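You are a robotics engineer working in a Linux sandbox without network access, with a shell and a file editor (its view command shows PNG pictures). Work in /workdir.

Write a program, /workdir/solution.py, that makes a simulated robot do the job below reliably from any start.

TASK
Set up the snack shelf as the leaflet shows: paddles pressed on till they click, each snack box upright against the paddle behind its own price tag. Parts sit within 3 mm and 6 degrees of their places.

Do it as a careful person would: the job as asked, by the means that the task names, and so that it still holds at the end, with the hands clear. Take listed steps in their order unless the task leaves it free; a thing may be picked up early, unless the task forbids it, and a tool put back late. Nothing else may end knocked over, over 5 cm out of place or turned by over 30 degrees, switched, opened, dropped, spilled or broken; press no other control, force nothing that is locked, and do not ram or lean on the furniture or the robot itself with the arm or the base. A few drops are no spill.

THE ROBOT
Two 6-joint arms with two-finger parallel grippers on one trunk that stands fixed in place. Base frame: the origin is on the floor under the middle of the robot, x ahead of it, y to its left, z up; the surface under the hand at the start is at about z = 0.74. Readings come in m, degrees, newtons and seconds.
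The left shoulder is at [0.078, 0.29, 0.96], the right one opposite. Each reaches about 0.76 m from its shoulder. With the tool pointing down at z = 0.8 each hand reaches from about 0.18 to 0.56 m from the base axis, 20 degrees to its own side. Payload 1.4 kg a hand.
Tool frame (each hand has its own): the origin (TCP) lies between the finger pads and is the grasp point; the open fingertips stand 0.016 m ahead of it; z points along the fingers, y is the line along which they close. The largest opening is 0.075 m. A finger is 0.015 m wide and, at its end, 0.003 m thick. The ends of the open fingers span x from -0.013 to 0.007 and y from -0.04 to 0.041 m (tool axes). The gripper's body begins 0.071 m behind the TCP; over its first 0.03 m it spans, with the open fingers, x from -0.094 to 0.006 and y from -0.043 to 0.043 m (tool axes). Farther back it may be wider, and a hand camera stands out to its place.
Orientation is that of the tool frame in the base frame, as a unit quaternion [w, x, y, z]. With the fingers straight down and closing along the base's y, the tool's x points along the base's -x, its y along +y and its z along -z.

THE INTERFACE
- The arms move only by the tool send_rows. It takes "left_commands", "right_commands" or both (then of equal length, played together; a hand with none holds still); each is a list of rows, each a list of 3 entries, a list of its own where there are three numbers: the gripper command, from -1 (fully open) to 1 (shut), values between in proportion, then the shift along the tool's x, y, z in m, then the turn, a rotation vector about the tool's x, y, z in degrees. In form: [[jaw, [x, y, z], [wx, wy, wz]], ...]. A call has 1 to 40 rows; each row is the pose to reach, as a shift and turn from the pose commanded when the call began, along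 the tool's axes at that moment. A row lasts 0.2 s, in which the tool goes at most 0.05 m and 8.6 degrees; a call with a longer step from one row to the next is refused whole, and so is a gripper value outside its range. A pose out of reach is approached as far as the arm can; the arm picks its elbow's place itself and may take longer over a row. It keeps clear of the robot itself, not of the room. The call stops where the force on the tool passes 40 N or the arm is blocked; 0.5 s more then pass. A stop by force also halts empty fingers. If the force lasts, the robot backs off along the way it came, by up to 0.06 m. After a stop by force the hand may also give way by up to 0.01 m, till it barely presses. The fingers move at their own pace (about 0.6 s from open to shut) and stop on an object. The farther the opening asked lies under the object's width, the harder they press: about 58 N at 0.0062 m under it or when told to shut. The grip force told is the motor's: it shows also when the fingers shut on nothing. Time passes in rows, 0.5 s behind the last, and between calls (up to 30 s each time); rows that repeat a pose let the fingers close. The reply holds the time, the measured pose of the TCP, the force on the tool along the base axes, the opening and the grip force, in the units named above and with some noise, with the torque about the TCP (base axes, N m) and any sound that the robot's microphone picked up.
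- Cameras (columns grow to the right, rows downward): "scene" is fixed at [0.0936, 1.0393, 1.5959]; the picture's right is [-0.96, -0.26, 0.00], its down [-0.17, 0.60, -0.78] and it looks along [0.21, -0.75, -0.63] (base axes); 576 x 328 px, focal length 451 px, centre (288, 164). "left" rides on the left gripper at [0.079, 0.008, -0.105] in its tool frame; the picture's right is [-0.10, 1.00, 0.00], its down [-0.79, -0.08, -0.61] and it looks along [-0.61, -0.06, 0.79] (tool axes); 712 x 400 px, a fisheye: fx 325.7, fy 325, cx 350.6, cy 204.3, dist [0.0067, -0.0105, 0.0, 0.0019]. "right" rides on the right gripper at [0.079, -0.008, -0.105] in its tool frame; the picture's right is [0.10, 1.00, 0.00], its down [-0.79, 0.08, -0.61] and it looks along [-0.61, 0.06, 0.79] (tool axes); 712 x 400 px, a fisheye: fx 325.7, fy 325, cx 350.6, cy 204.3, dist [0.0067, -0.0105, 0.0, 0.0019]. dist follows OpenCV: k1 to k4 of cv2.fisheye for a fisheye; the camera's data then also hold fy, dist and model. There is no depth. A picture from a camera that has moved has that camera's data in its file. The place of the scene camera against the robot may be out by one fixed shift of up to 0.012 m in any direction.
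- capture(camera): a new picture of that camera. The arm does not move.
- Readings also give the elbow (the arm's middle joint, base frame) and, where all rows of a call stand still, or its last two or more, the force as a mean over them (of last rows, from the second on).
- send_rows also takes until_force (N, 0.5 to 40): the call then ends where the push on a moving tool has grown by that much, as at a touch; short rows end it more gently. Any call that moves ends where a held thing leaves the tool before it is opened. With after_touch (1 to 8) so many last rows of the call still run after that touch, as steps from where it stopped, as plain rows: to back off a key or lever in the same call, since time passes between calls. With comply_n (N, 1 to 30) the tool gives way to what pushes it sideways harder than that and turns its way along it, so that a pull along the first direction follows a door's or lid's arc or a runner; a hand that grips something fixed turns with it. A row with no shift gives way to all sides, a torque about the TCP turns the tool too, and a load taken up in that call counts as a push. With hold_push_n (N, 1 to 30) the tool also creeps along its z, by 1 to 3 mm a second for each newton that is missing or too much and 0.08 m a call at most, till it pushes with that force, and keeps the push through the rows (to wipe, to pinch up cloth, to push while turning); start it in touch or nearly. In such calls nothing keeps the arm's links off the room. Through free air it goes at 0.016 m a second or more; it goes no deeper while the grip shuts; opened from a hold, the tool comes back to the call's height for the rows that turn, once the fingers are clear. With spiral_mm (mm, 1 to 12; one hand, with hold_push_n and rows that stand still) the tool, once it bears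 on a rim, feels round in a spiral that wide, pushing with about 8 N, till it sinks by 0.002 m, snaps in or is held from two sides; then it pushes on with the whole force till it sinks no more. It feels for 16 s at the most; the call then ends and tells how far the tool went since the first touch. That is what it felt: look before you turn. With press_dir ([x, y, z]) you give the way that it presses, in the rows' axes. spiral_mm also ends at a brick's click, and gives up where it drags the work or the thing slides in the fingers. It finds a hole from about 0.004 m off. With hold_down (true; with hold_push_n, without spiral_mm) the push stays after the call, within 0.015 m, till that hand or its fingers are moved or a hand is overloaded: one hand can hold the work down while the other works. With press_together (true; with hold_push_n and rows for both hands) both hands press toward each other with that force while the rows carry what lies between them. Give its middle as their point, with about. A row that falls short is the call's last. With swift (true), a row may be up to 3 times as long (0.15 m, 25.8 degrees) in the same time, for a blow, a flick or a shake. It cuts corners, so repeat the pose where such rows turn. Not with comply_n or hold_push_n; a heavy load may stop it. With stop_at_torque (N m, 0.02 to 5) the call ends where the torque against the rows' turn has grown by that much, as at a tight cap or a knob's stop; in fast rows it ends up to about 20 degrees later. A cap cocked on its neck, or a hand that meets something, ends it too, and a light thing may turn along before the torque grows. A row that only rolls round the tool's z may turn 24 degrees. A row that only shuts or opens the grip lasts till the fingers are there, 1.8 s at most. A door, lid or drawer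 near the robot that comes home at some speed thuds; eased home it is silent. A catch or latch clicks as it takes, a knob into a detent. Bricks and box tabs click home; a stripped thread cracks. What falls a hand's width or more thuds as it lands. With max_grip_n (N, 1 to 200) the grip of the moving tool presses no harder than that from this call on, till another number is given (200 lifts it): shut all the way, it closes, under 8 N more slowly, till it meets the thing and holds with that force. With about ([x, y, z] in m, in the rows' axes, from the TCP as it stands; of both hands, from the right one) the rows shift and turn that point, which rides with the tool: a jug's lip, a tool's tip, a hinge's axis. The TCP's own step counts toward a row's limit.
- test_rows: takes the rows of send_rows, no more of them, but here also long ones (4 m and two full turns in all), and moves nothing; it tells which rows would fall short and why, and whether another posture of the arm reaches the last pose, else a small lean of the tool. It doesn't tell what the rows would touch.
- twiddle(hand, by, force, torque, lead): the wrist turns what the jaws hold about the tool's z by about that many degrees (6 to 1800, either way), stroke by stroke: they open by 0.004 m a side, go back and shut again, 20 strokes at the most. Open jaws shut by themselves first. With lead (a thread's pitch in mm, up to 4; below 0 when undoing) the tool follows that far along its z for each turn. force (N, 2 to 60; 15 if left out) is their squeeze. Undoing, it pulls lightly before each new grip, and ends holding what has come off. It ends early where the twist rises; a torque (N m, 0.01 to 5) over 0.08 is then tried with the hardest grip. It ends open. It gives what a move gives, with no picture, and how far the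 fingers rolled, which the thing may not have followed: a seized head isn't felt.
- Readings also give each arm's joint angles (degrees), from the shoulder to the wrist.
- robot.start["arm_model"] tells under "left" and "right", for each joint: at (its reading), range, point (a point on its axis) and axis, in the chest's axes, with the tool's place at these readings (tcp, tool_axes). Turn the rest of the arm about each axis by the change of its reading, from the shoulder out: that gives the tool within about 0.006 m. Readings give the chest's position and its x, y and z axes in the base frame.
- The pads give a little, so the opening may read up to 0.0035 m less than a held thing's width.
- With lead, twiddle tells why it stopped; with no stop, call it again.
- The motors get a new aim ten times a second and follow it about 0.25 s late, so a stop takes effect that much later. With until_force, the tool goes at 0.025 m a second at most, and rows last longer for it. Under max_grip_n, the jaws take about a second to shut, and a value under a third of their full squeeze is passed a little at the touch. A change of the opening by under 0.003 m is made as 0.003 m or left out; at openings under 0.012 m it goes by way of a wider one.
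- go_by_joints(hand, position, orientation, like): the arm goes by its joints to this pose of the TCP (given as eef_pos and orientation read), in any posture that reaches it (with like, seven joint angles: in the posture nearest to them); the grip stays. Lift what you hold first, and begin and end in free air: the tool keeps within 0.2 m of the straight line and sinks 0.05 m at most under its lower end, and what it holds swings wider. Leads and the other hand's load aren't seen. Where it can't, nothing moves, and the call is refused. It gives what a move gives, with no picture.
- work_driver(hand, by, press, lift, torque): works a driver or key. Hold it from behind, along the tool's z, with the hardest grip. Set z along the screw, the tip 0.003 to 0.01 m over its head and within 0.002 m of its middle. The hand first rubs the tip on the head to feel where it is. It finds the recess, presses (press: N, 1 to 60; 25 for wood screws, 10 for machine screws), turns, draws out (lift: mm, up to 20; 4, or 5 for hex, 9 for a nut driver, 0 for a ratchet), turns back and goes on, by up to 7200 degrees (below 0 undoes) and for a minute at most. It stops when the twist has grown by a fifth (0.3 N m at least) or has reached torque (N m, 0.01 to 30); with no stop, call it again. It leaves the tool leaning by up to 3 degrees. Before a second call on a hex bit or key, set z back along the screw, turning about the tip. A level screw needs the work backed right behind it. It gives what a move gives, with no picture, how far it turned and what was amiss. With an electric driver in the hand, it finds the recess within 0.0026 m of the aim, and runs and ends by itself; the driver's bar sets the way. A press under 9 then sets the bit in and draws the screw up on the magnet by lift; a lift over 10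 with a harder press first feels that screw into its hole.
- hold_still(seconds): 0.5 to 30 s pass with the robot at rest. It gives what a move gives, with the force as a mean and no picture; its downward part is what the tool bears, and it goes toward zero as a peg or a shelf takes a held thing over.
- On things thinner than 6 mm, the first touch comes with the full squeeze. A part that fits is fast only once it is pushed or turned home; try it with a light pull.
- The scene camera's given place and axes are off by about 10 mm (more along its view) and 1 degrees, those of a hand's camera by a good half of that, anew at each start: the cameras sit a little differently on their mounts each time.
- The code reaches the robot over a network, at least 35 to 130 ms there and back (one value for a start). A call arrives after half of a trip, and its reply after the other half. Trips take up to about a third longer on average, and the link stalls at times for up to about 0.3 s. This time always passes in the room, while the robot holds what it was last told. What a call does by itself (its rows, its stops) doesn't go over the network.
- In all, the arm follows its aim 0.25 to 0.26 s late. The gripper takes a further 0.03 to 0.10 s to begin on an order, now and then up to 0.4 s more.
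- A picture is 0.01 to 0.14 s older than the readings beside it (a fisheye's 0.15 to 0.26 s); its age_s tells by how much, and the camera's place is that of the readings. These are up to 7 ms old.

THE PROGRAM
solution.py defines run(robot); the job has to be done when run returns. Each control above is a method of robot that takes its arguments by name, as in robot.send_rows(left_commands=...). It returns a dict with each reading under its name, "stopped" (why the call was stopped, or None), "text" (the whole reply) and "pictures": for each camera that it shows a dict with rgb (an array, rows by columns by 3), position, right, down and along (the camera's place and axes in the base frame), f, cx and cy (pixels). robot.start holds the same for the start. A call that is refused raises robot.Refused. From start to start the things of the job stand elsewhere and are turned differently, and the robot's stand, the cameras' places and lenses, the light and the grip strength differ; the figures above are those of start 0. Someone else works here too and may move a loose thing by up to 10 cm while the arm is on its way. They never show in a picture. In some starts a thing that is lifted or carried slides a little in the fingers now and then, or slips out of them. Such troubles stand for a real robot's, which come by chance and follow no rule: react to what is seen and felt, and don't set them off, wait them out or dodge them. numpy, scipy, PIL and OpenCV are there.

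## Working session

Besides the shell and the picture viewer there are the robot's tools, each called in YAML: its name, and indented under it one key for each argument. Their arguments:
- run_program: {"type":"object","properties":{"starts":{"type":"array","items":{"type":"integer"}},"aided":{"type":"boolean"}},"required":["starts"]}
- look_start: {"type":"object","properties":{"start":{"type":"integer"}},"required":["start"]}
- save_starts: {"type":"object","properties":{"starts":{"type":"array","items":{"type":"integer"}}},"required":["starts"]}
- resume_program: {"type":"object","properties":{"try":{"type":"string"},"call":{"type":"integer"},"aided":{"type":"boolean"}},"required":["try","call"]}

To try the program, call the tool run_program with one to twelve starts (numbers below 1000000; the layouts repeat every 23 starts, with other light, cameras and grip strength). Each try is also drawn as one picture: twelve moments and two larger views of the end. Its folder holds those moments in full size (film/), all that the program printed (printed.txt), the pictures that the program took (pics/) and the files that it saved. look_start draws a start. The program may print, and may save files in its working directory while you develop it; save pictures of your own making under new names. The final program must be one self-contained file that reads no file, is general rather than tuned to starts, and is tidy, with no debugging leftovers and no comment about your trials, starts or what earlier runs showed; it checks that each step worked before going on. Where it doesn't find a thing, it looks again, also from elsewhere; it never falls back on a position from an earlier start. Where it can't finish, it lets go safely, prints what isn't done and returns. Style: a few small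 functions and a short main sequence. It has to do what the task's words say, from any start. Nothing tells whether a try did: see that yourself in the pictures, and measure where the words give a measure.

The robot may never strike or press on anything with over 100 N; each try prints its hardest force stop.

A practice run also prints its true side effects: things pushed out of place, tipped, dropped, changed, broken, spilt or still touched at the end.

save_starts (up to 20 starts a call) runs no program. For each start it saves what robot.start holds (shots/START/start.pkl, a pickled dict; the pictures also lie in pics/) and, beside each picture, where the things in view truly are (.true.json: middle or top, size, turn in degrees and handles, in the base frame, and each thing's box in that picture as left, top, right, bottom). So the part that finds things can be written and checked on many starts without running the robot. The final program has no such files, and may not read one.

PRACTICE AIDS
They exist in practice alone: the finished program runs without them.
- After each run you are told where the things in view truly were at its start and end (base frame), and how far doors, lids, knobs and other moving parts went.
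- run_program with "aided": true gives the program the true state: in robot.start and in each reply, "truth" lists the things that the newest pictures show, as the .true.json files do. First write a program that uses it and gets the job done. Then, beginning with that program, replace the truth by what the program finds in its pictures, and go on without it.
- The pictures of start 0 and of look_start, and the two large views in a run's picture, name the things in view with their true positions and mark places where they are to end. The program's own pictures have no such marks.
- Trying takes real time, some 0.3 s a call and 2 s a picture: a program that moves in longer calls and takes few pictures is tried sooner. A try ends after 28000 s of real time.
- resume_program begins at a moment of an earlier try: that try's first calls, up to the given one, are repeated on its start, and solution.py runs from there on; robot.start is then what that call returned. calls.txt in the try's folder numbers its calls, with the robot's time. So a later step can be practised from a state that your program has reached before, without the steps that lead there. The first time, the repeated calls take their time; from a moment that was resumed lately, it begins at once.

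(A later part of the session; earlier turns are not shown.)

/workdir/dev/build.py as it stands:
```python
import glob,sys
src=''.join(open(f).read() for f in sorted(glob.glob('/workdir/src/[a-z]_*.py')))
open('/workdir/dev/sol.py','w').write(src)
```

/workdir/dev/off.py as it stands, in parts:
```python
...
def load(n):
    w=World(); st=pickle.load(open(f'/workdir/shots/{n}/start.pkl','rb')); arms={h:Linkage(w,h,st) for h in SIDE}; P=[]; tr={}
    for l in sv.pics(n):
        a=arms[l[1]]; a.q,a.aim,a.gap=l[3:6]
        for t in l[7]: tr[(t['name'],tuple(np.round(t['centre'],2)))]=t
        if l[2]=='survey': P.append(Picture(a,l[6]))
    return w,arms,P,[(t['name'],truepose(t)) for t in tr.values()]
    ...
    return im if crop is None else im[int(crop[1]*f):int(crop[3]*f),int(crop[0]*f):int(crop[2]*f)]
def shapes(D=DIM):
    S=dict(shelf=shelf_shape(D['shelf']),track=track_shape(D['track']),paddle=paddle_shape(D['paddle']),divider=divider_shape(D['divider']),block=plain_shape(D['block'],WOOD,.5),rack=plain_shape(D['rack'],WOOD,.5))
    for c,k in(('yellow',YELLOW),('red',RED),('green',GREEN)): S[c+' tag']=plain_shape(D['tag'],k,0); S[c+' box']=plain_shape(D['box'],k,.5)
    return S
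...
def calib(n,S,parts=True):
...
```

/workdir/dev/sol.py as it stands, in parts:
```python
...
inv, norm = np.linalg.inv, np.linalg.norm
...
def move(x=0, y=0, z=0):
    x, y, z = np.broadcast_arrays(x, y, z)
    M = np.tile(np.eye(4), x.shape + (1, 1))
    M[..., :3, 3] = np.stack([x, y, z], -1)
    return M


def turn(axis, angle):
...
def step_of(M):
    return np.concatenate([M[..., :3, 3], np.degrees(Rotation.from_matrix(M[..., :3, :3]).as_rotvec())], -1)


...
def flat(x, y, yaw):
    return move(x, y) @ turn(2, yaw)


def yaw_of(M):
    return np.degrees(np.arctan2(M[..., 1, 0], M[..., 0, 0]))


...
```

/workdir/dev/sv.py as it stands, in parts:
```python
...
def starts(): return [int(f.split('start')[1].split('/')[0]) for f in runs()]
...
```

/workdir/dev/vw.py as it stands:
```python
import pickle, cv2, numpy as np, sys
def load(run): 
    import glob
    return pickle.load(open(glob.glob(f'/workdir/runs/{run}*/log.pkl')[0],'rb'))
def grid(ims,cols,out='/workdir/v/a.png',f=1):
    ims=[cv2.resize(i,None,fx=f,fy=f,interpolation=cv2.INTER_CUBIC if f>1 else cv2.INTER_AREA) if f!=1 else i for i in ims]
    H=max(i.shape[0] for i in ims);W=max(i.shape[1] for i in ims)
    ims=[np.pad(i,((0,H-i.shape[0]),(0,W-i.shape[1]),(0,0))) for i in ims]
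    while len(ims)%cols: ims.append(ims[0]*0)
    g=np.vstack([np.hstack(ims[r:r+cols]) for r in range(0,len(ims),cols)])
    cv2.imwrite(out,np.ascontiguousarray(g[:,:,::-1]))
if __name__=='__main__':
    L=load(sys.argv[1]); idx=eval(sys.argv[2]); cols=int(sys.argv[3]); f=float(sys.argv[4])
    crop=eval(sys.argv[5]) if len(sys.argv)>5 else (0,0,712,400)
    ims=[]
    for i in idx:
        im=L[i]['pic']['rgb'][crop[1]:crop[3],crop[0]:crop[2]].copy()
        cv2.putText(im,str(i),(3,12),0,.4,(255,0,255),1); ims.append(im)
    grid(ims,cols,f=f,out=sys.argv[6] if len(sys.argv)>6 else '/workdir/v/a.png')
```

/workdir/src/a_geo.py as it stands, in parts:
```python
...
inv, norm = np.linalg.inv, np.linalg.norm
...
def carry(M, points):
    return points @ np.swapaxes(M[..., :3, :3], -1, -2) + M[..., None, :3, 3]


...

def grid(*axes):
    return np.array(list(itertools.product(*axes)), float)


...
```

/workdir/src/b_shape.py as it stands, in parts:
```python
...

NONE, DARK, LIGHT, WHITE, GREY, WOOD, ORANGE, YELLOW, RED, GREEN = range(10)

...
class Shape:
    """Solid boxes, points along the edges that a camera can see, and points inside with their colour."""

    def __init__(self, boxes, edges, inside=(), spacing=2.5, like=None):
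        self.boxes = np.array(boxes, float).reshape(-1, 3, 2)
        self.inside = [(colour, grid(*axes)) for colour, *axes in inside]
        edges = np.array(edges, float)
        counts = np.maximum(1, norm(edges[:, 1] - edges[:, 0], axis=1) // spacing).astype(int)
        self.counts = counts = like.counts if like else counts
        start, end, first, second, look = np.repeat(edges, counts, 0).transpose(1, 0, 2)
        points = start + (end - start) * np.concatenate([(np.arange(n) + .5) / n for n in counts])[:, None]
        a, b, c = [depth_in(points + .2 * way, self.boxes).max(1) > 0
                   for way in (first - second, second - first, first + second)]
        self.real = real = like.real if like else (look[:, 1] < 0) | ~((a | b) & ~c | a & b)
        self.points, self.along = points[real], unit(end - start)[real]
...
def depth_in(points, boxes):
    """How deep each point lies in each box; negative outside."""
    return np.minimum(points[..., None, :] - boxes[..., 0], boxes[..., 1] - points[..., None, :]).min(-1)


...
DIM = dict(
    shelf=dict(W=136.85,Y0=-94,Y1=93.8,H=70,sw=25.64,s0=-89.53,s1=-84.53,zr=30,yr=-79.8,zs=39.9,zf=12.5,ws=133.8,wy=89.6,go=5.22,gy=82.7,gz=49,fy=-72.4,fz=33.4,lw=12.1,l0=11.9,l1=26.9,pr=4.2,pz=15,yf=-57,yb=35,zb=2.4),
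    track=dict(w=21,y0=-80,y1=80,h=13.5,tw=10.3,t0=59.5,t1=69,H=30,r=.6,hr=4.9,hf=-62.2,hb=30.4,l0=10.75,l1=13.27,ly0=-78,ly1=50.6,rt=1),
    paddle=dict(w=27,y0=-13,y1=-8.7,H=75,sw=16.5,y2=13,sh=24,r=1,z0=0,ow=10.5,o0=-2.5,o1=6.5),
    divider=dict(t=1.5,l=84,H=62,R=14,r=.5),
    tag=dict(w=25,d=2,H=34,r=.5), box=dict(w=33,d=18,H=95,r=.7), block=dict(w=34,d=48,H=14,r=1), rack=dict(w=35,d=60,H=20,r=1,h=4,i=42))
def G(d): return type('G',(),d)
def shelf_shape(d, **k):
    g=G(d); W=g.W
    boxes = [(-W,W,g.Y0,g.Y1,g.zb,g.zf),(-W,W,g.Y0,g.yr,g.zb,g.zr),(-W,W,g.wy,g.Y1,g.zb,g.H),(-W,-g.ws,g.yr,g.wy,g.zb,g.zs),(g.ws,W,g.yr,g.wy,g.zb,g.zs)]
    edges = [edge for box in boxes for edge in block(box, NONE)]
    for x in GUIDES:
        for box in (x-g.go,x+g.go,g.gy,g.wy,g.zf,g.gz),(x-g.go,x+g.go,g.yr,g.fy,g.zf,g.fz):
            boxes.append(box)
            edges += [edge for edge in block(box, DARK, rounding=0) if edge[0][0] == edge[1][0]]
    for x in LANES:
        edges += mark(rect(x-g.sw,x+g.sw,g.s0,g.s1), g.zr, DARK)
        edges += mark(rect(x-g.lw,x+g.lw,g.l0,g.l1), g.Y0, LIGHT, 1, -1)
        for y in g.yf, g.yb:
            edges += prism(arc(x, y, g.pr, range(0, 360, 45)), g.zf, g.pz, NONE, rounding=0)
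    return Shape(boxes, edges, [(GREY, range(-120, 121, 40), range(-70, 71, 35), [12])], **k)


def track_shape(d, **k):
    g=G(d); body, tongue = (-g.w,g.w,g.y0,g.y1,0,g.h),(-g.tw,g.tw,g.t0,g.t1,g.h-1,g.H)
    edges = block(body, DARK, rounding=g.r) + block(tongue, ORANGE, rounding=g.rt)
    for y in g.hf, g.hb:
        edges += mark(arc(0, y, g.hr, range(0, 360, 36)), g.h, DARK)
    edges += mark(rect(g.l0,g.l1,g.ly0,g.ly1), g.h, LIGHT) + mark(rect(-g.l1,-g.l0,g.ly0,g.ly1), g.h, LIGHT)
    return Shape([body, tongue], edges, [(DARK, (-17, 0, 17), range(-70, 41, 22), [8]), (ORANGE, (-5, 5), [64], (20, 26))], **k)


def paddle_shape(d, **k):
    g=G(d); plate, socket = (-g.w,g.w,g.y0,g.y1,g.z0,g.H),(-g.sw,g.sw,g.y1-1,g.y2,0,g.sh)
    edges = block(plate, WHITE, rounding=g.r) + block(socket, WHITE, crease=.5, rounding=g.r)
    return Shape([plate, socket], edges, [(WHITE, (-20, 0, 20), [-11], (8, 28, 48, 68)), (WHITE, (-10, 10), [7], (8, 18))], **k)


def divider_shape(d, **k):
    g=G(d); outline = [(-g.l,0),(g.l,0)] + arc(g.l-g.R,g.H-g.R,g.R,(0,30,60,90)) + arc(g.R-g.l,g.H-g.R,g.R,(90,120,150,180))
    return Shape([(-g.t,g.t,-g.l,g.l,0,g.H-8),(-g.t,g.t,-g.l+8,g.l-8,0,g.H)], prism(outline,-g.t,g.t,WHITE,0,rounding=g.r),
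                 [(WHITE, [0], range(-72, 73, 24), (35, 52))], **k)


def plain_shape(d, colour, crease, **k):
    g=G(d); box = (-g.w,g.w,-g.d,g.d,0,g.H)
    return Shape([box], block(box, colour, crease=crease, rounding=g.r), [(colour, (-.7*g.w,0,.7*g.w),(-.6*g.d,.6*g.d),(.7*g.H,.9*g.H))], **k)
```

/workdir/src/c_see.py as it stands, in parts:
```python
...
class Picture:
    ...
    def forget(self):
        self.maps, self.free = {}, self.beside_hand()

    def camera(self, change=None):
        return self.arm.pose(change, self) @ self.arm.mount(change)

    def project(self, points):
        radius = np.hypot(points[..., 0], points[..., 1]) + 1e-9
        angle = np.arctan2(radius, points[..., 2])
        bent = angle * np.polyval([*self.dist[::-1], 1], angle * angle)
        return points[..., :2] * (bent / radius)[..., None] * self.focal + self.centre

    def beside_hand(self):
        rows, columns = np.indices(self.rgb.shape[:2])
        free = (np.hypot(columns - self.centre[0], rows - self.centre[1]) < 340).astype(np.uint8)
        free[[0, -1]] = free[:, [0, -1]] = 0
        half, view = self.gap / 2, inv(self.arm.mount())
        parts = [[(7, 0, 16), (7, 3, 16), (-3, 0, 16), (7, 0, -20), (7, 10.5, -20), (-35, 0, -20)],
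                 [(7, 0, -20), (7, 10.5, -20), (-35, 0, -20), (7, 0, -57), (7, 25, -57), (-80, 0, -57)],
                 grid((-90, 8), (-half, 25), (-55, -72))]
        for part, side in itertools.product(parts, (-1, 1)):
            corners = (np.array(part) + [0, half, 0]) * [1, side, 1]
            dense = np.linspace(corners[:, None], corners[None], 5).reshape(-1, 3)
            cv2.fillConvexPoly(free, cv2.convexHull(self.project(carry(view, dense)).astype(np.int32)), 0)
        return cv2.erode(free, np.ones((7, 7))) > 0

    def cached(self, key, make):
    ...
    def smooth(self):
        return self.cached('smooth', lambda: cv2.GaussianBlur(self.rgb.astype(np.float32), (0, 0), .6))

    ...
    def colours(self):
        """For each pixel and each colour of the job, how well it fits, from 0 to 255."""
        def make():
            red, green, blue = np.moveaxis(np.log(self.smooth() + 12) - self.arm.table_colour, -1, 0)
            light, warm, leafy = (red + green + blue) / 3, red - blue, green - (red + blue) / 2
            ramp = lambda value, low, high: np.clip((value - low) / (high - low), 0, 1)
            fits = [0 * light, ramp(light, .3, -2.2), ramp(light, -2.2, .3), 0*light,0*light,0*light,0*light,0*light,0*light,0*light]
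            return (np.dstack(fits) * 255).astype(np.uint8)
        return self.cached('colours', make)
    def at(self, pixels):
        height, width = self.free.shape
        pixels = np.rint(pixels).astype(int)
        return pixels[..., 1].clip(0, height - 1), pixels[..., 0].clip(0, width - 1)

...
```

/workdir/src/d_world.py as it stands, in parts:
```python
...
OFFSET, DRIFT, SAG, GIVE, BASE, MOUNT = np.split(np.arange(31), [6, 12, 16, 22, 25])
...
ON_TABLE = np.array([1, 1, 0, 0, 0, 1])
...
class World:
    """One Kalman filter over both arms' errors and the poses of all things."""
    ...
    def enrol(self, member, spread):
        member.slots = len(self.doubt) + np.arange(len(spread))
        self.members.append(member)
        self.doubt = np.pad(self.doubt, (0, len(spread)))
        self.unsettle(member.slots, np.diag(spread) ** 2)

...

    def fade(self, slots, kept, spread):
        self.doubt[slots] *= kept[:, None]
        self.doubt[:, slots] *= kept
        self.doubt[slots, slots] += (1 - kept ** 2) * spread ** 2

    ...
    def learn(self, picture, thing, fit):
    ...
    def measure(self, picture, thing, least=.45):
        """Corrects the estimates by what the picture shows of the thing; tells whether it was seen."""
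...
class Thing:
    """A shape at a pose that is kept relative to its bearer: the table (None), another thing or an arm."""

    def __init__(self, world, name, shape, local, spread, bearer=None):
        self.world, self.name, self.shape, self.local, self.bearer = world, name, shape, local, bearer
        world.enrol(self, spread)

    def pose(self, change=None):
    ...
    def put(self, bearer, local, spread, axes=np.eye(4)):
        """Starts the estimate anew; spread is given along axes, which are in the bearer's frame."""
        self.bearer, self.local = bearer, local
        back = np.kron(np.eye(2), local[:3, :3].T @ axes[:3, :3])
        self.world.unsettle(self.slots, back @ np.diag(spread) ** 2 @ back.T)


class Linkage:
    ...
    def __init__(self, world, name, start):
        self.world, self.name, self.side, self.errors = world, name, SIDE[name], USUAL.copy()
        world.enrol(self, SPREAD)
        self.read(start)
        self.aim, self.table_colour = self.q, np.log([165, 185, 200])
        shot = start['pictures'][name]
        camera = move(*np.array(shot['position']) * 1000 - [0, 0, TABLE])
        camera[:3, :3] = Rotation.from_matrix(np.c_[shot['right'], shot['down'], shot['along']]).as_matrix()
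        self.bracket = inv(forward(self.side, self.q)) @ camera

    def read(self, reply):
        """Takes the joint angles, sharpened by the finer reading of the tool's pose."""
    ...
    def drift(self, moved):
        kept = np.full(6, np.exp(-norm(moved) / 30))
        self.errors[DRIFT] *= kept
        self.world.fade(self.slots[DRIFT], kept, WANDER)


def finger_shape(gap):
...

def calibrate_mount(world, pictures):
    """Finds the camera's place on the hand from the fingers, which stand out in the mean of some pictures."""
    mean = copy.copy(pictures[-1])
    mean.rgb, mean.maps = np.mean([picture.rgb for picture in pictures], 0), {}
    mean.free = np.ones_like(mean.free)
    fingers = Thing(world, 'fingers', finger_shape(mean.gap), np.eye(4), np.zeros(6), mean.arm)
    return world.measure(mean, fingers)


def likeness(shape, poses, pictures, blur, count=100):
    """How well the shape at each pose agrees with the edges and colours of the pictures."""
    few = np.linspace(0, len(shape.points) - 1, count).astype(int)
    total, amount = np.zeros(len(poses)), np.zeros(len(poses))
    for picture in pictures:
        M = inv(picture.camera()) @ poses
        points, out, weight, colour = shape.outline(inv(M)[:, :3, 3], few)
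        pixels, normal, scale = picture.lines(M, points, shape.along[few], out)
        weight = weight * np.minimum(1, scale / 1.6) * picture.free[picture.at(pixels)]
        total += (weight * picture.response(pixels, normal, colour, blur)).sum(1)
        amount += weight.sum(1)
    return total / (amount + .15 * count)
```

View /workdir/v/a.png

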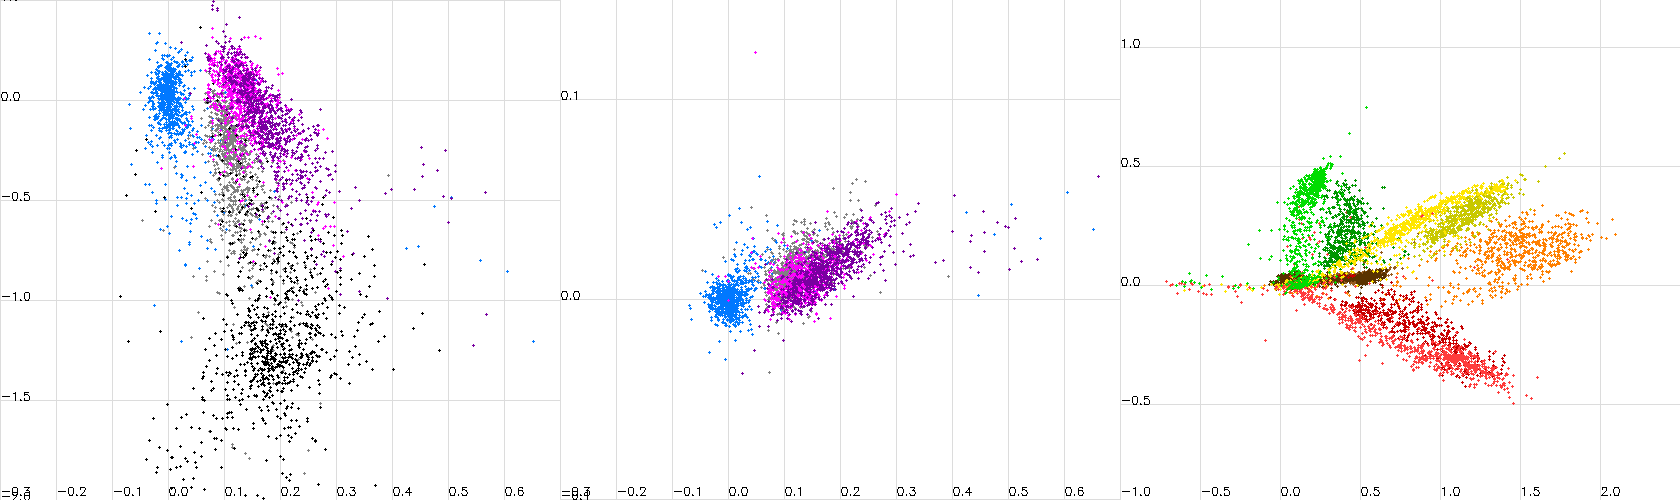

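```bash
cd /workdir; python3 - <<'E'
import re
s=open('src/c_see.py').read()
a=s.index("            ramp = lambda"); b=s.index("            return (np.dstack(fits)")
s=s[:a]+'''            hue, vivid = np.degrees(np.arctan2(leafy, warm)), np.hypot(warm, 3 * leafy)
            bare, pale = ramp(warm + .04 * light, .09, .02) * ramp(vivid, .3, .15), light + 2.2 * (warm - .12)
            plain = (1 - bare) * ramp(vivid, .48, .34)
            fits = [0 * light, bare, ramp(light, .3, -2.2), ramp(light, -2.2, .3), plain * ramp(light, -.4, -1.1),
                    plain * ramp(light, -1.4, -.8) * ramp(pale, .3, -.05), plain * ramp(pale, -.7, 0),
                    ramp(vivid, .28, .45) * ramp(vivid, .9, .7) * ramp(abs(hue - 4), 10, 4),
                    ramp(vivid, .6, 1.5) * ramp(abs(hue - 4), 14, 7), ramp(vivid, .4, 1.1) * ramp(abs(hue - 16), 10, 5),
                    ramp(vivid, .2, .9) * ramp(abs(hue + 18), 18, 8), ramp(vivid, .3, .9) * ramp(abs(hue - 55), 42, 28)]
'''+s[b:]
open('src/c_see.py','w').write(s)
s=open('src/b_shape.py').read()
s=s.replace("NONE, DARK, LIGHT, WHITE, GREY, WOOD, ORANGE, YELLOW, RED, GREEN = range(10)","NONE, BARE, DARK, LIGHT, BLACK, GREY, WHITE, WOOD, ORANGE, YELLOW, RED, GREEN = range(12)").replace("[(DARK, (-17","[(BLACK, (-17")
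open('src/b_shape.py','w').write(s)
s=open('src/a_geo.py').read()
s=s.replace("def grid(*axes):","def ramp(value, low, high):\n    return np.clip((value - low) / (high - low), 0, 1)\n\n\ndef grid(*axes):")
open('src/a_geo.py','w').write(s)
s=open('src/d_world.py').read()
s=s.replace('''def calibrate_mount(world, pictures):
    """Finds the camera's place on the hand from the fingers, which stand out in the mean of some pictures."""
''','''def calibrate_camera(world, pictures):
    """Finds the table's colour, and the camera's place from the fingers, which stand out in the pictures' mean."""
    table, seen = grid(range(220, 560, 10), range(-400, 401, 10), [0]), []
    for picture in pictures:
        where = picture.at(picture.project(carry(inv(picture.camera()), table)))
        seen += list(picture.smooth()[where][picture.free[where]])
    seen = np.log(np.array(seen) + 12)
    pictures[0].arm.table_colour = np.median(seen[np.argsort(seen[:, 0] - seen[:, 2])[:len(seen) * 3 // 4]], 0)
''').replace("self.aim, self.table_colour = self.q, np.log([165, 185, 200])","self.aim, self.table_colour = self.q, None")
open('src/d_world.py','w').write(s)
E
cd dev; sed -i 's/calibrate_mount/calibrate_camera/' off.py; cat > c3.py <<'E'
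from off import *
S=shapes(); pal=np.array([(0,0,0),(60,120,255),(0,0,0),(0,0,0),(90,0,110),(128,128,128),(255,255,255),(150,90,30),(255,128,0),(255,255,0),(255,0,0),(0,200,0)]); ims=[]
for n,k in((0,13),(7,13),(9,3),(12,16)):
    w,arms,P,sh=calib(n,S,False); p=P[k]; ims+=[p.rgb[:260,100:620],(p.colours()@pal/255).clip(0,255).astype(np.uint8)[:260,100:620]]
sheet(ims,2,f=1)
E
python3 c3.py; python3 - <<'E'
import json,glob
seen={}
for f in glob.glob('/workdir/shots/[0-5]/pics/*.true.json'):
    for t in json.load(open(f))['things']: seen.setdefault(t['name'],t)
for t in seen.values(): print(t['name'],t['size'],t['foot_top_z'])
E
```

```text
spare snack shelf [0.274, 0.188, 0.07] [0.74, 0.81]
lane divider [0.003, 0.168, 0.062] [0.744, 0.806]
pusher track [0.042, 0.16, 0.03] [0.74, 0.77]
yellow price tag [0.05, 0.004, 0.034] [0.744, 0.778]
yellow oat bites box [0.066, 0.036, 0.095] [0.74, 0.835]
red price tag [0.05, 0.004, 0.034] [0.744, 0.778]
red raisins box [0.066, 0.036, 0.095] [0.74, 0.835]
green price tag [0.05, 0.004, 0.034] [0.744, 0.778]
green apple chips box [0.066, 0.036, 0.095] [0.74, 0.835]
pusher paddle [0.054, 0.026, 0.075] [0.74, 0.815]
tag block [0.068, 0.096, 0.014] [0.74, 0.754]
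```

View /workdir/v/a.png

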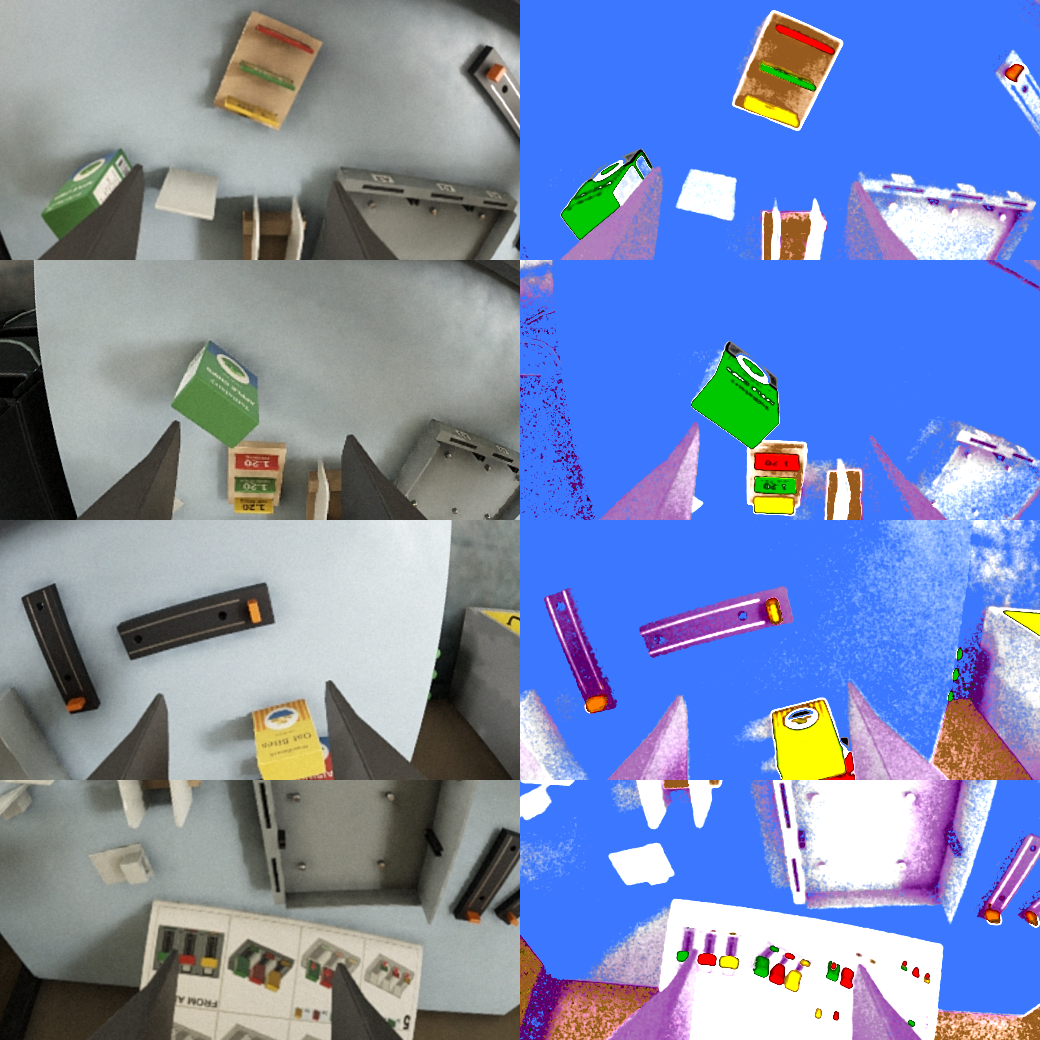

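```bash
cd /workdir; python3 - <<'E'
s=open('src/b_shape.py').read()
s=s.replace('''    """Solid boxes, points along the edges that a camera can see, and points inside with their colour."""

    def __init__(self, boxes, edges, inside=(), spacing=2.5, like=None):
        self.boxes = np.array(boxes, float).reshape(-1, 3, 2)
        self.inside = [(colour, grid(*axes)) for colour, *axes in inside]
''','''    """Solid boxes, and points along the edges that a camera can see."""

    def __init__(self, boxes, edges, spacing=2.5, like=None):
        self.boxes = np.array(boxes, float).reshape(-1, 3, 2)
        self.corners = np.array([grid(*box) for box in self.boxes])
''')
s=s.replace(", [(GREY, range(-120, 121, 40), range(-70, 71, 35), [12])], **k)",", **k)")
s=s.replace(", [(BLACK, (-17, 0, 17), range(-70, 41, 22), [8]), (ORANGE, (-5, 5), [64], (20, 26))], **k)",", **k)")
s=s.replace(", [(WHITE, (-20, 0, 20), [-11], (8, 28, 48, 68)), (WHITE, (-10, 10), [7], (8, 18))], **k)",", **k)")
s=s.replace(""",
                 [(WHITE, [0], range(-72, 73, 24), (35, 52))], **k)""",", **k)")
s=s.replace(", [(colour, (-.7*g.w,0,.7*g.w),(-.6*g.d,.6*g.d),(.7*g.H,.9*g.H))], **k)",", **k)")
s=s.replace("rack=dict(w=35,d=60,H=20,r=1,h=4,i=42)","rack=dict(w=35,d=60,H=20,r=1)")
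s+='''

def grips(axis, width, points, spare, cost=0):
    """Ways to close on this width along an axis of a thing, from all sides: (tool pose, width, opening, cost)."""
    across = [turn(2, 90), np.eye(4), turn(0, 90)][axis]
    return [(move(*point) @ across @ turn(2, flip) @ turn(1, tilt) @ move(-2, 0, -8), width, min(75, width + spare), cost)
            for point in points for flip in (0, 180) for tilt in np.arange(0, 360, 7.5)]


class Kind:
    """A kind of thing: its shape, the ways it rests with the colour at some heights, and the ways to grip it."""

    def __init__(self, name, shape, rests, ways=(), force=0, turns=(0,)):
        self.name, self.shape, self.rests, self.force, self.turns = name, shape, rests, force, turn(2, turns)
        if ways:
            self.grips, self.widths, self.openings, self.costs = map(np.array, zip(*ways))


UPRIGHT, FACE_DOWN = np.eye(4), move(0, 37.5, 13) @ turn(0, 90)
COLOURS = {'yellow': YELLOW, 'red': RED, 'green': GREEN}
SHELF = Kind('shelf', shelf_shape(DIM['shelf']), [(UPRIGHT, {8: GREY})])
RACK = Kind('rack', plain_shape(DIM['rack'], WOOD, 0), [(UPRIGHT, {10: WOOD})], turns=(0, 180))
BLOCK = Kind('tag block', plain_shape(DIM['block'], WOOD, 0), [(UPRIGHT, {12: WOOD})], turns=(0, 180))
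TRACK = Kind('track', track_shape(DIM['track']), [(UPRIGHT, {10: BLACK, 24: ORANGE})],
             [way for y in (-60, -35, -12, 12, 35, 60) for way in grips(0, 42, [(0, y, 11)], 18, (y / 50) ** 2)]
             + grips(1, 9, [(0, 64, 25)], 14, 4), 200)
PADDLE = Kind('paddle', paddle_shape(DIM['paddle']), [(UPRIGHT, {12: WHITE, 40: WHITE, 66: WHITE}), (FACE_DOWN, {3: WHITE, 20: WHITE})],
              grips(0, 54, [(0, -11, 40), (0, -11, 58)], 18) + grips(0, 54, [(0, -11, 66)], 9, 1.5) + grips(1, 4, [(0, -11, 58)], 20)
              + grips(0, 33, [(0, 3, 12)], 16, .5) + grips(2, 24, [(0, 4, 12)], 20, 1), 200)
DIVIDER = Kind('divider', divider_shape(DIM['divider']), [(move(z=4), {38: WHITE, 58: WHITE})],
               [way for y in (-60, -30, 0, 30, 60) for way in grips(0, 3, [(0, y, 46)], 20, (y / 45) ** 2)], 200, (0, 180))
TAGS = [Kind(name + ' tag', plain_shape(DIM['tag'], colour, 0), [(move(z=4), {22: colour, 33: colour})],
             grips(1, 4, [(0, 0, 29)], 16) + grips(0, 50, [(0, 0, 29)], 18, .5), 30, (0, 180)) for name, colour in COLOURS.items()]
BOXES = [Kind(name + ' box', plain_shape(DIM['box'], colour, .5), [(UPRIGHT, {60: colour, 90: colour})],
              grips(0, 66, [(0, 0, 74)], 9) + grips(1, 36, [(0, 0, 87)], 16, 1), 10, (0, 180)) for name, colour in COLOURS.items()]
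'''
open('src/b_shape.py','w').write(s)

s=open('src/d_world.py').read()
s=s[:s.index("def likeness")].rstrip()+"\n"
s=s.replace('''    def fade(self, slots''','''    def state(self):
        return self.doubt.copy(), [(member, dict(vars(member))) for member in self.members]

    def restore(self, state):
        self.doubt = state[0].copy()
        for member, values in state[1]:
            vars(member).update(values)

    def fade(self, slots''')
s=s.replace('''    def __init__(self, world, name, shape, local, spread, bearer=None):
        self.world, self.name, self.shape, self.local, self.bearer = world, name, shape, local, bearer
        world.enrol(self, spread)
''','''    def __init__(self, world, kind, bearer=None):
        self.world, self.kind, self.shape, self.local, self.bearer = world, kind, kind.shape, np.eye(4), bearer
        world.enrol(self, np.zeros(6))
''')
s=s.replace("Thing(world, 'fingers', finger_shape(mean.gap), np.eye(4), np.zeros(6), mean.arm)","Thing(world, Kind('fingers', finger_shape(mean.gap), []), mean.arm)")
s=s.replace('''        self.errors[DRIFT] *= kept
''','''        self.errors = self.errors.copy()
        self.errors[DRIFT] *= kept
''')
open('src/d_world.py','w').write(s)

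s=open('src/c_see.py').read()
s=s.replace('''        for part, side in itertools.product(parts, (-1, 1)):
            corners = (np.array(part) + [0, half, 0]) * [1, side, 1]
            dense = np.linspace(corners[:, None], corners[None], 5).reshape(-1, 3)
            cv2.fillConvexPoly(free, cv2.convexHull(self.project(carry(view, dense)).astype(np.int32)), 0)
        return cv2.erode(free, np.ones((7, 7))) > 0
''','''        return self.without(free, [carry(view, (np.array(part) + [0, half, 0]) * [1, side, 1]) for part in parts for side in (-1, 1)])

    def without(self, mask, hulls):
        """The mask less the convex bodies with these corners, given in the camera's frame."""
        mask = mask.astype(np.uint8)
        for corners in hulls:
            dense = np.linspace(corners[:, None], corners[None], 5).reshape(-1, 3)
            if (dense[:, 2] > 0).any():
                cv2.fillConvexPoly(mask, cv2.convexHull(self.project(dense[dense[:, 2] > 0]).astype(np.int32)), 0)
        return cv2.erode(mask, np.ones((7, 7))) > 0
''').replace("free = (np.hypot(columns - self.centre[0], rows - self.centre[1]) < 340).astype(np.uint8)","free = np.hypot(columns - self.centre[0], rows - self.centre[1]) < 340")
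open('src/c_see.py','w').write(s)
E
cat > src/e_find.py <<'E'


# ---------------------------------------------------------------- finding things

CELL = 4
XS, YS = np.arange(140, 880, CELL), np.arange(-720, 780, CELL)
CELLS = grid(XS, YS, [0])


class Chart:
    """What some pictures show over the table's cells, apart from the things that are known already."""

    def __init__(self, world, pictures):
        self.views = []
        for picture in pictures:
            view = inv(picture.camera())
            known = [corners for thing in world.things for corners in carry(view @ thing.pose(), thing.shape.corners)]
            self.views.append((picture, view, picture.without(picture.free, known)))

    def sights(self, points):
        """For each picture, the pixels of the points and how well it shows them."""
        for picture, view, open_ in self.views:
            local = carry(view, points)
            where = picture.at(picture.project(local))
            yield picture, where, open_[where] * ramp(norm(local, axis=-1), 620, 280)

    def evidence(self, height, colour, against=BARE):
        """For each cell, how far the pictures speak for that colour at that height, from -1 to 1."""
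        total, weights = 0, .15
        for picture, where, weight in self.sights(CELLS + [0, 0, height]):
            fits = picture.colours()
            total, weights = total + weight * (fits[(*where, colour)] / 255 - fits[(*where, against)] / 255), weights + weight
        return (total / weights).reshape(len(XS), len(YS)).astype(np.float32)

    def best_pictures(self, thing):
        points = carry(thing.pose(), thing.shape.points[::5])
        shown = [(weight.mean(), picture) for picture, _, weight in self.sights(points)]
        return [picture for weight, picture in sorted(shown, key=lambda pair: -pair[0]) if weight > .08]

    def candidates(self, kind, rest, levels, allowed, count):
        """The likeliest poses by colour alone, each with its merit."""
        reach = int(norm(carry(rest, kind.shape.corners)[..., :2], axis=-1).max() + 14) // CELL
        patch, yaws = grid(*[np.arange(-reach, reach + 1) * CELL] * 2, [0]), np.arange(0, 360 / len(kind.turns), 10)
        merit = np.zeros((len(yaws), len(XS), len(YS)), np.float32)
        for height, colour in levels.items():
            evidence = self.evidence(height, colour)
            for k, yaw in enumerate(yaws):
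                depth = depth_in(carry(inv(turn(2, yaw) @ rest), patch + [0, 0, height]), kind.shape.boxes).max(1)
                inside, around = ramp(depth, -3, 0), (depth < -6) & (depth > -14)
                kernel = (inside / inside.sum() - .5 * around / around.sum()).reshape(2 * reach + 1, -1)
                merit[k] += cv2.filter2D(evidence, -1, kernel, borderType=cv2.BORDER_CONSTANT) / len(levels)
        merit *= allowed.reshape(merit.shape[1:])
        for _ in range(count):
            k, i, j = np.unravel_index(merit.argmax(), merit.shape)
            if merit[k, i, j] > .15:
                yield flat(XS[i], YS[j], yaws[k]) @ rest, merit[k, i, j]
            merit[np.arange(k - 3, k + 4) % len(yaws), max(i - 5, 0):i + 6, max(j - 5, 0):j + 6] = 0


def try_pose(world, thing, pose, chart, spread):
    """Fits the thing from a first guess to its best pictures; tells how much of its outline they bear out."""
    thing.put(None, pose, ON_TABLE * [spread, spread, 0, 0, 0, 8] + .1, move(*pose[:3, 3]))
    matched, amount = 0, 15
    for picture in chart.best_pictures(thing)[:4]:
        fit = world.fit(picture, thing)
        matched, amount = matched + fit.support * fit.amount, amount + fit.amount
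        if fit.support > .5 and fit.surprise < 6:
            world.learn(picture, thing, fit)
    return matched / amount


def overlaps(world, thing):
    points = carry(thing.pose(), thing.shape.points)
    return any((depth_in(carry(inv(other.pose()), points), other.shape.boxes).max(1) > 1.5).mean() > .08
               for other in world.things if other.kind not in (RACK, BLOCK))


def find(world, things, pictures, allowed=np.ones(len(CELLS)), spread=5):
    """Looks for things of one kind in the pictures and enters those that it finds in the world."""
    chart, kind, state, trials = Chart(world, pictures), things[0].kind, world.state(), []
    for rest, levels in kind.rests:
        for pose, merit in chart.candidates(kind, rest, levels, allowed, 3 + 3 * len(things)):
            support = try_pose(world, things[0], pose, chart, spread)
            trials.append((support + .4 * merit, support, pose))
            if DEBUG: print('   ',kind.name,things[0].pose()[:3,3],round(yaw_of(things[0].pose())),round(merit,2),round(support,2))
            world.restore(state)
    missing = list(things)
    for merit, support, pose in sorted(trials, key=lambda trial: -trial[0]):
        if missing and support > .45 and merit > .7:
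            state = world.state()
            if try_pose(world, missing[0], pose, chart, spread) > .45 and not overlaps(world, missing[0]):
                world.things.append(missing.pop(0))
                if DEBUG is not None: world.things[-1].note=(round(merit,2),round(support,2))
            else:
                world.restore(state)
    return not missing
DEBUG=0
E
cd dev; python3 - <<'E'
s=open('off.py').read()
s=s[:s.index("def shapes")]
s+='''KINDS={k.name:k for k in [SHELF,RACK,BLOCK,TRACK,PADDLE,DIVIDER]+TAGS+BOXES}
def kind(nm):
    if nm=='tag block': return nm
    for k in('track','paddle','divider','shelf'):
        if nm.endswith(k): return k
    for k in('tag','box'):
        if nm.endswith(k): return nm.split()[0]+' '+k
'''
open('off.py','w').write(s)
E
cat > f1.py <<'E'
from off import *
import sys
sol.DEBUG=len(sys.argv)>2
for n in eval(sys.argv[1]):
    t0=time.time(); w,arms,P,tr=load(n)
    for a in arms.values():
        ps=[p for p in P if p.arm is a]; a.q,a.aim=ps[-1].q,ps[-1].aim; calibrate_camera(w,ps)
    for p in P: p.forget()
    sh=Thing(w,SHELF); ok=find(w,[sh],P[:10],spread=12); out=[]
    for rep in range(2):
        for p in Chart(World(),P).best_pictures(sh): p.arm.drift(np.full(6,20)); w.measure(p,sh,.55)
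    for k,c in [(b,1) for b in BOXES]+[(TRACK,3)]+[(b,1) for b in TAGS]+[(DIVIDER,2),(BLOCK,1),(RACK,1),(PADDLE,3)]:
        if not find(w,[Thing(w,k) for _ in range(c)],P): out.append('MISS '+k.name)
    G=sh.pose()@inv([M for k,M in tr if kind(k)=='shelf'][0]); D=[M for k,M in tr if kind(k)=='divider']; R=(D[0]+D[1])/2; R[2,3]=0
    for t in w.things:
        c=[G@M@T for k,M in tr+[('rack',R)] if (kind(k) or k)==t.kind.name for T in t.kind.turns]
        if not c: continue
        e=step_of(inv(np.array(c))@t.pose()); e=e[norm(e,axis=1).argmin()]
        out.append(f'{t.kind.name[:2]}{t.note[1]*100:.0f}'+(f'!({norm(e[:3]):.0f},{norm(e[3:]):.0f})' if norm(e)>6 else ''))
    print(n,step_of(inv(sh.pose())@G@sh.pose())[[0,1,5]],*out,f'{time.time()-t0:.0f}s',flush=True)
E
export OMP_NUM_THREADS=1 OPENBLAS_NUM_THREADS=1; python3 f1.py "[0]" d
```

```text
    shelf [ 544. -280.    0.] 0 0.49 0.41
    shelf [ 550.1 -283.4    0. ] 173 0.48 0.42
    shelf [ 568. -276.    0.] 0 0.44 0.4
    shelf [ 593.9 -277.7    0. ] 176 0.44 0.47
    shelf [ 552. -304.    0.] 170 0.43 0.46
    shelf [ 552. -304.    0.] -10 0.43 0.38
    yellow box [334.6 413.3  -0. ] 105 0.53 0.87
    yellow box [352. 428.   0.] 60 0.44 0.39
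    yellow box [347. 422.  -0.] 103 0.39 0.58
    yellow box [356. 416.   0.] 0 0.39 0.4
    yellow box [338.4 400.2  -0. ] 103 0.35 0.88
    yellow box [351.9 440.2  -0. ] 1 0.3 0.43
    red box [464.  369.1   0. ] 70 0.89 0.82
    red box [464.7 370.7   0. ] 71 0.65 0.81
    red box [465.6 379.2   0. ] 72 0.64 0.75
    red box [474.1 365.1  -0. ] 37 0.62 0.34
    red box [463.1 382.9  -0. ] 159 0.5 0.36
    red box [462.2 360.7   0. ] 70 0.48 0.82
    green box [ 390.2 -403.2   -0. ] 115 0.91 0.75
    green box [ 387.6 -403.    -0. ] 115 0.66 0.72
    green box [ 390.1 -407.6    0. ] 95 0.62 0.52
    green box [ 392.4 -412.3   -0. ] 24 0.55 0.5
    green box [ 393.7 -409.    -0. ] 115 0.5 0.68
    green box [ 386.9 -397.2   -0. ] 115 0.48 0.73
    track [605.1 253.   -0. ] 47 0.8 0.85
    track [382.2 242.4  -0. ] 103 0.61 0.9
    track [239.6  67.5   0. ] 154 0.6 0.94
    track [504. 328.   0.] -120 0.45 0.18
    track [608.2 256.6   0. ] 47 0.4 0.87
    track [580. 236.   0.] 20 0.39 0.68
    track [235.   70.3   0. ] 154 0.38 0.74
    track [489.4 267.3  -0. ] -77 0.37 0.43
    track [268.  44.   0.] 120 0.37 0.23
    track [528. 352.   0.] -150 0.37 0.25
    track [620. 304.   0.] 100 0.36 0.16
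    track [560. 360.   0.] 180 0.35 0.11
    yellow tag [ 303.1 -243.8    4. ] 76 0.81 0.63
    yellow tag [315.4 748.3   4. ] 92 0.57 0.35
    yellow tag [ 298.5 -260.     4. ] 75 0.5 0.52
    yellow tag [313.  732.7   4. ] 86 0.43 0.3
    yellow tag [ 309.9 -221.1    4. ] 74 0.35 0.42
    yellow tag [326.9 773.1   4. ] 54 0.32 0.36
    red tag [ 231.5 -222.9    4. ] 73 0.68 0.64
    red tag [ 224.5 -245.8    4. ] 75 0.32 0.52
    red tag [ 237.7 -201.     4. ] 74 0.32 0.5
    red tag [ 404. -436.    4.] 0 0.31 0.0
    red tag [332. 440.   4.] 0 0.31 0.0
    red tag [ 232.8 -224.4    4. ] 74 0.29 0.62
    green tag [512. 612.   4.] 90 0.64 0.3
    green tag [492. 624.   4.] 0 0.58 0.29
    green tag [484. 612.   4.] 90 0.57 0.35
    green tag [485.3 619.2   4. ] 48 0.57 0.41
    green tag [453.8 612.2   4. ] 87 0.54 0.29
    green tag [472.3 597.6   4. ] -1 0.52 0.42
    divider [878.1 -17.3   4. ] -2 0.6 0.4
    divider [ 488.4 -220.3    4. ] 94 0.6 0.86
    divider [690.4 -40.8   4. ] -2 0.59 0.38
    divider [879.2   1.2   4. ] -1 0.59 0.42
    divider [690.8  -9.5   4. ] -2 0.58 0.41
    divider [689.7 -68.1   4. ] -2 0.58 0.4
    divider [877.7 -44.2   4. ] -2 0.58 0.41
    divider [862.6  30.    4. ] -1 0.58 0.29
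    divider [791.1 271.6   4. ] 91 0.58 0.41
    tag block [ 265.9 -233.3   -0. ] 73 0.89 0.66
    tag block [ 247.7 -251.7    0. ] -16 0.7 0.45
    tag block [ 265.8 -233.5   -0. ] 73 0.66 0.7
    tag block [652. 640.   0.] 0 0.6 0.22
    tag block [660. 624.   0.] 80 0.58 0.28
    tag block [628. 640.   0.] 0 0.58 0.21
    rack [ 486.9 -198.9    0. ] 94 0.66 0.67
    rack [656. 628.   0.] 90 0.62 0.3
    rack [607.7 629.3   0. ] 89 0.6 0.45
    rack [632. 628.   0.] 90 0.59 0.39
    rack [680. 628.   0.] 90 0.59 0.31
    rack [656. 652.   0.] 0 0.53 0.2
    paddle [ 573.  -328.2   -0. ] -73 0.72 0.65
    paddle [762.4 256.6  -0. ] 177 0.71 0.41
    paddle [724.3 250.8   0. ] 64 0.68 0.43
    paddle [734.1 254.1  -0. ] -179 0.68 0.31
    paddle [ 716. -140.    0.] -10 0.64 0.38
    paddle [788.4 257.3   0. ] -175 0.62 0.4
    paddle [747.8 241.9  -0. ] -123 0.61 0.36
    paddle [ 740. -144.    0.] -20 0.61 0.36
    paddle [720. 260.   0.] 30 0.61 0.37
    paddle [768. 248.   0.] 70 0.6 0.32
    paddle [750.5 251.1  -0. ] -63 0.59 0.39
    paddle [717.7  73.8   0. ] 9 0.59 0.43
    paddle [ 642.3 -202.    13. ] 32 0.87 0.81
    paddle [743.1 269.   13. ] -2 0.8 0.38
    paddle [ 720.4 -157.2   13. ] 177 0.79 0.49
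    paddle [715.3 243.9  13. ] 88 0.74 0.33
    paddle [ 695.5 -130.5   13. ] 88 0.73 0.54
    paddle [ 643.9 -256.7   13. ] 140 0.72 0.3
    paddle [715.9 260.7  13. ] 40 0.71 0.31
    paddle [724.3 -82.5  13. ] -2 0.7 0.49
    paddle [ 695.3 -144.1   13. ] 130 0.7 0.34
    paddle [741.6 193.4  13. ] 178 0.69 0.34
    paddle [ 656.  -261.5   13. ] 180 0.69 0.35
    paddle [ 639.2 -204.5   13. ] 35 0.68 0.67
0 [   4. -463.   90.] MISS green tag MISS divider ye87!(916,89) re82!(909,89) gr75!(343,88) tr94!(416,90) tr85!(819,163) tr90!(646,35) ye63!(112,88) re64!(9,89) di86!(375,89) ta66!(60,89) ra67!(375,89) pa81!(377,97) pa67!(377,97) pa65!(390,65) 21s
```

```bash
cd /workdir/dev; cat > f2.py <<'E'
from off import *
ims=[]
for n in (0,7,9):
    w,arms,P,tr=load(n)
    for a in arms.values():
        ps=[p for p in P if p.arm is a]; a.q,a.aim=ps[-1].q,ps[-1].aim; calibrate_camera(w,ps)
    for p in P: p.forget()
    for ps,z,c in((P[:10],8,GREY),(P[10:],8,GREY),(P,0,WHITE),(P,100,WHITE)):
        e=Chart(w,ps).evidence(z,c); ims.append(np.dstack([e.clip(0,1)*255,e.clip(0,1)*255,(-e).clip(0,1)*255]).astype(np.uint8)[::-1,::-1])
sheet(ims,4,f=1)
E
python3 f2.py
```

```text
(no output)
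```

View /workdir/v/a.png

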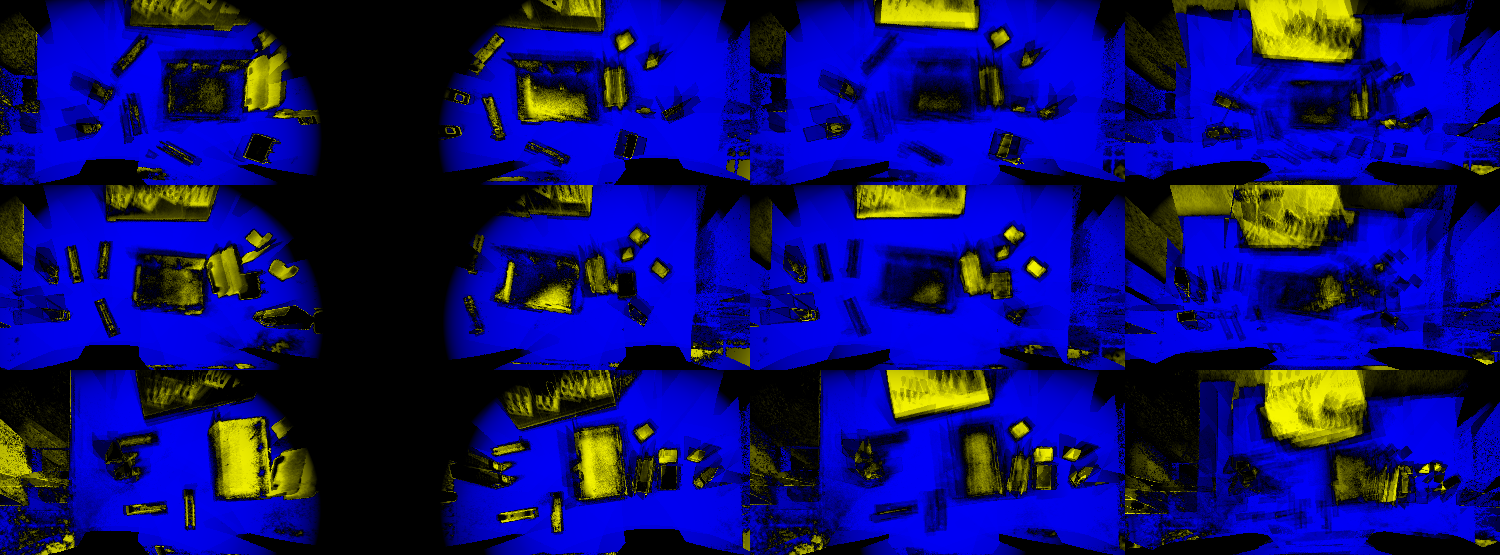

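```bash
cd /workdir/dev; cat > c4.py <<'E'
from off import *
data=pickle.load(open('col.pkl','rb')); wm=lambda L:L[...,0]-L[...,2]
for n in sv.starts():
    w,arms,P,tr=load(n); o=''
    for a in arms.values():
        ps=[p for p in P if p.arm is a]; a.q,a.aim=ps[-1].q,ps[-1].aim; calibrate_camera(w,ps); T=a.table_colour
        C={k:np.vstack([r[k] for r in data[n,a.name] if k in r])-T for k in('table','shelf','paddle')}
        o+=' | '+' , '.join(' '.join(f'{x*100:3.0f}' for x in np.percentile(wm(v)+.03*v.mean(1),[10,50,90])) for v in C.values())
    print(f'{n:2}',o)
E
python3 c4.py
```

```text
 0  |  -7  -5  -3 ,   3   5   8 ,   7   9  14 |  -7  -5  -1 ,   3   6  10 ,   6   9  13
 1  |  -6  -4  -1 ,   6   8  12 ,  13  17  19 |  -6  -3   1 ,   5   7  10 ,  10  12  14
 2  |  -4  -3  -1 ,   7   8  12 ,  10  13  15 |  -7  -5  -2 ,   4   6   9 ,   7   8  10
 3  |  -4  -3   1 ,   8  10  17 ,  18  18  19 |  -4  -2   1 ,   7   8  12 ,   9  11  13Traceback (most recent call last):
  File "/workdir/dev/c4.py", line 8, in <module>
    o+=' | '+' , '.join(' '.join(f'{x*100:3.0f}' for x in np.percentile(wm(v)+.03*v.mean(1),[10,50,90])) for v in C.values())
             ~~~~~~~~~~^^^^^^^^^^^^^^^^^^^^^^^^^^^^^^^^^^^^^^^^^^^^^^^^^^^^^^^^^^^^^^^^^^^^^^^^^^^^^^^^^^^^^^^^^^^^^^^^^^^^^^
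  File "/workdir/dev/c4.py", line 8, in <genexpr>
    o+=' | '+' , '.join(' '.join(f'{x*100:3.0f}' for x in np.percentile(wm(v)+.03*v.mean(1),[10,50,90])) for v in C.values())
                                                          ~~~~~~~~~~~~~^^^^^^^^^^^^^^^^^^^^^^^^^^^^^^^^
    return _quantile_unchecked(
        a, q, axis, out, overwrite_input, method, keepdims, weights)
    return _ureduce(a,
                    func=_quantile_ureduce_func,
    ...<5 lines>...
                    overwrite_input=overwrite_input,
                    method=method)
    r = func(a, **kwargs)
    result = _quantile(arr,
                       quantiles=q,
    ...<2 lines>...
                       out=out,
                       weights=wgt)
    slices_having_nans = np.isnan(arr[-1, ...])
                                  ~~~^^^^^^^^^
IndexError: index -1 is out of bounds for axis 0 with size 0
```

```bash
cd /workdir; python3 - <<'E'
s=open('src/d_world.py').read()
s=s.replace("np.median(seen[np.argsort(seen[:, 0] - seen[:, 2])[:len(seen) * 3 // 4]], 0)","seen[np.argsort(seen[:, 0] - seen[:, 2])[len(seen) // 20:len(seen) // 2]].mean(0)")
open('src/d_world.py','w').write(s)
E
cd dev; sed -i "s/for v in C.values())/for v in C.values() if len(v))/" c4.py; python3 c4.py
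```

```text
 0  |  -3  -1   2 ,   7  10  13 ,  11  14  18 |  -3  -1   2 ,   7  10  14 ,  10  13  17
 1  |  -2  -0   2 ,   9  11  16 ,  16  20  23 |  -3  -0   4 ,   8  10  13 ,  13  15  17
 2  |  -2  -0   1 ,   9  11  14 ,  12  16  18 |  -2  -0   2 ,   8  10  13 ,  11  13  15
 3  |  -2  -1   2 ,   9  12  19 ,  19  20  21 |  -2  -0   3 ,   9  10  14 ,  11  13  15
 4  |  -2   0   5 ,   5   8  12 |  -4  -1   2 ,   5   7   9 ,   6   9  12
 5  |  -3  -1   1 ,   9  12  15 ,  12  13  14 |  -2  -0   5 ,   9  11  16 ,   9  11  13
 6  |  -1  -0   2 ,   8  10  14 ,  12  13  16 |  -2  -0   3 ,   7   9  12 ,   7  11  13
 7  |  -4  -2   1 ,   7   8  11 ,  12  13  22 |  -3  -0   3 ,   6   8  13 ,   9  12  15
 8  |  -2  -0   1 ,   8  12  14 |  -3  -1   2 ,   7  11  13 ,   9  12  15
 9  |  -2   0   2 ,   6  10  15 ,  13  14  16 |  -3  -1   2 ,   7   9  16 ,  13  17  22
10  |  -5  -2  10 ,   6   7  11 ,  11  14  21 |  -4  -1   3 ,   6   9  16 ,   8  11  13
11  |  -1  -0   1 ,  10  12  15 |  -2  -0   2 ,   4  10  13 ,   1   8  12
12  |  -2   0   2 ,   6  11  16 ,  20  20  21 |  -2  -0   2 ,   8  11  18 ,  13  15  19
13  |  -4  -1   2 ,   7  10  16 ,  10  18  20 |  -2   1   4 ,   7   9  14 ,  13  16  18
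```

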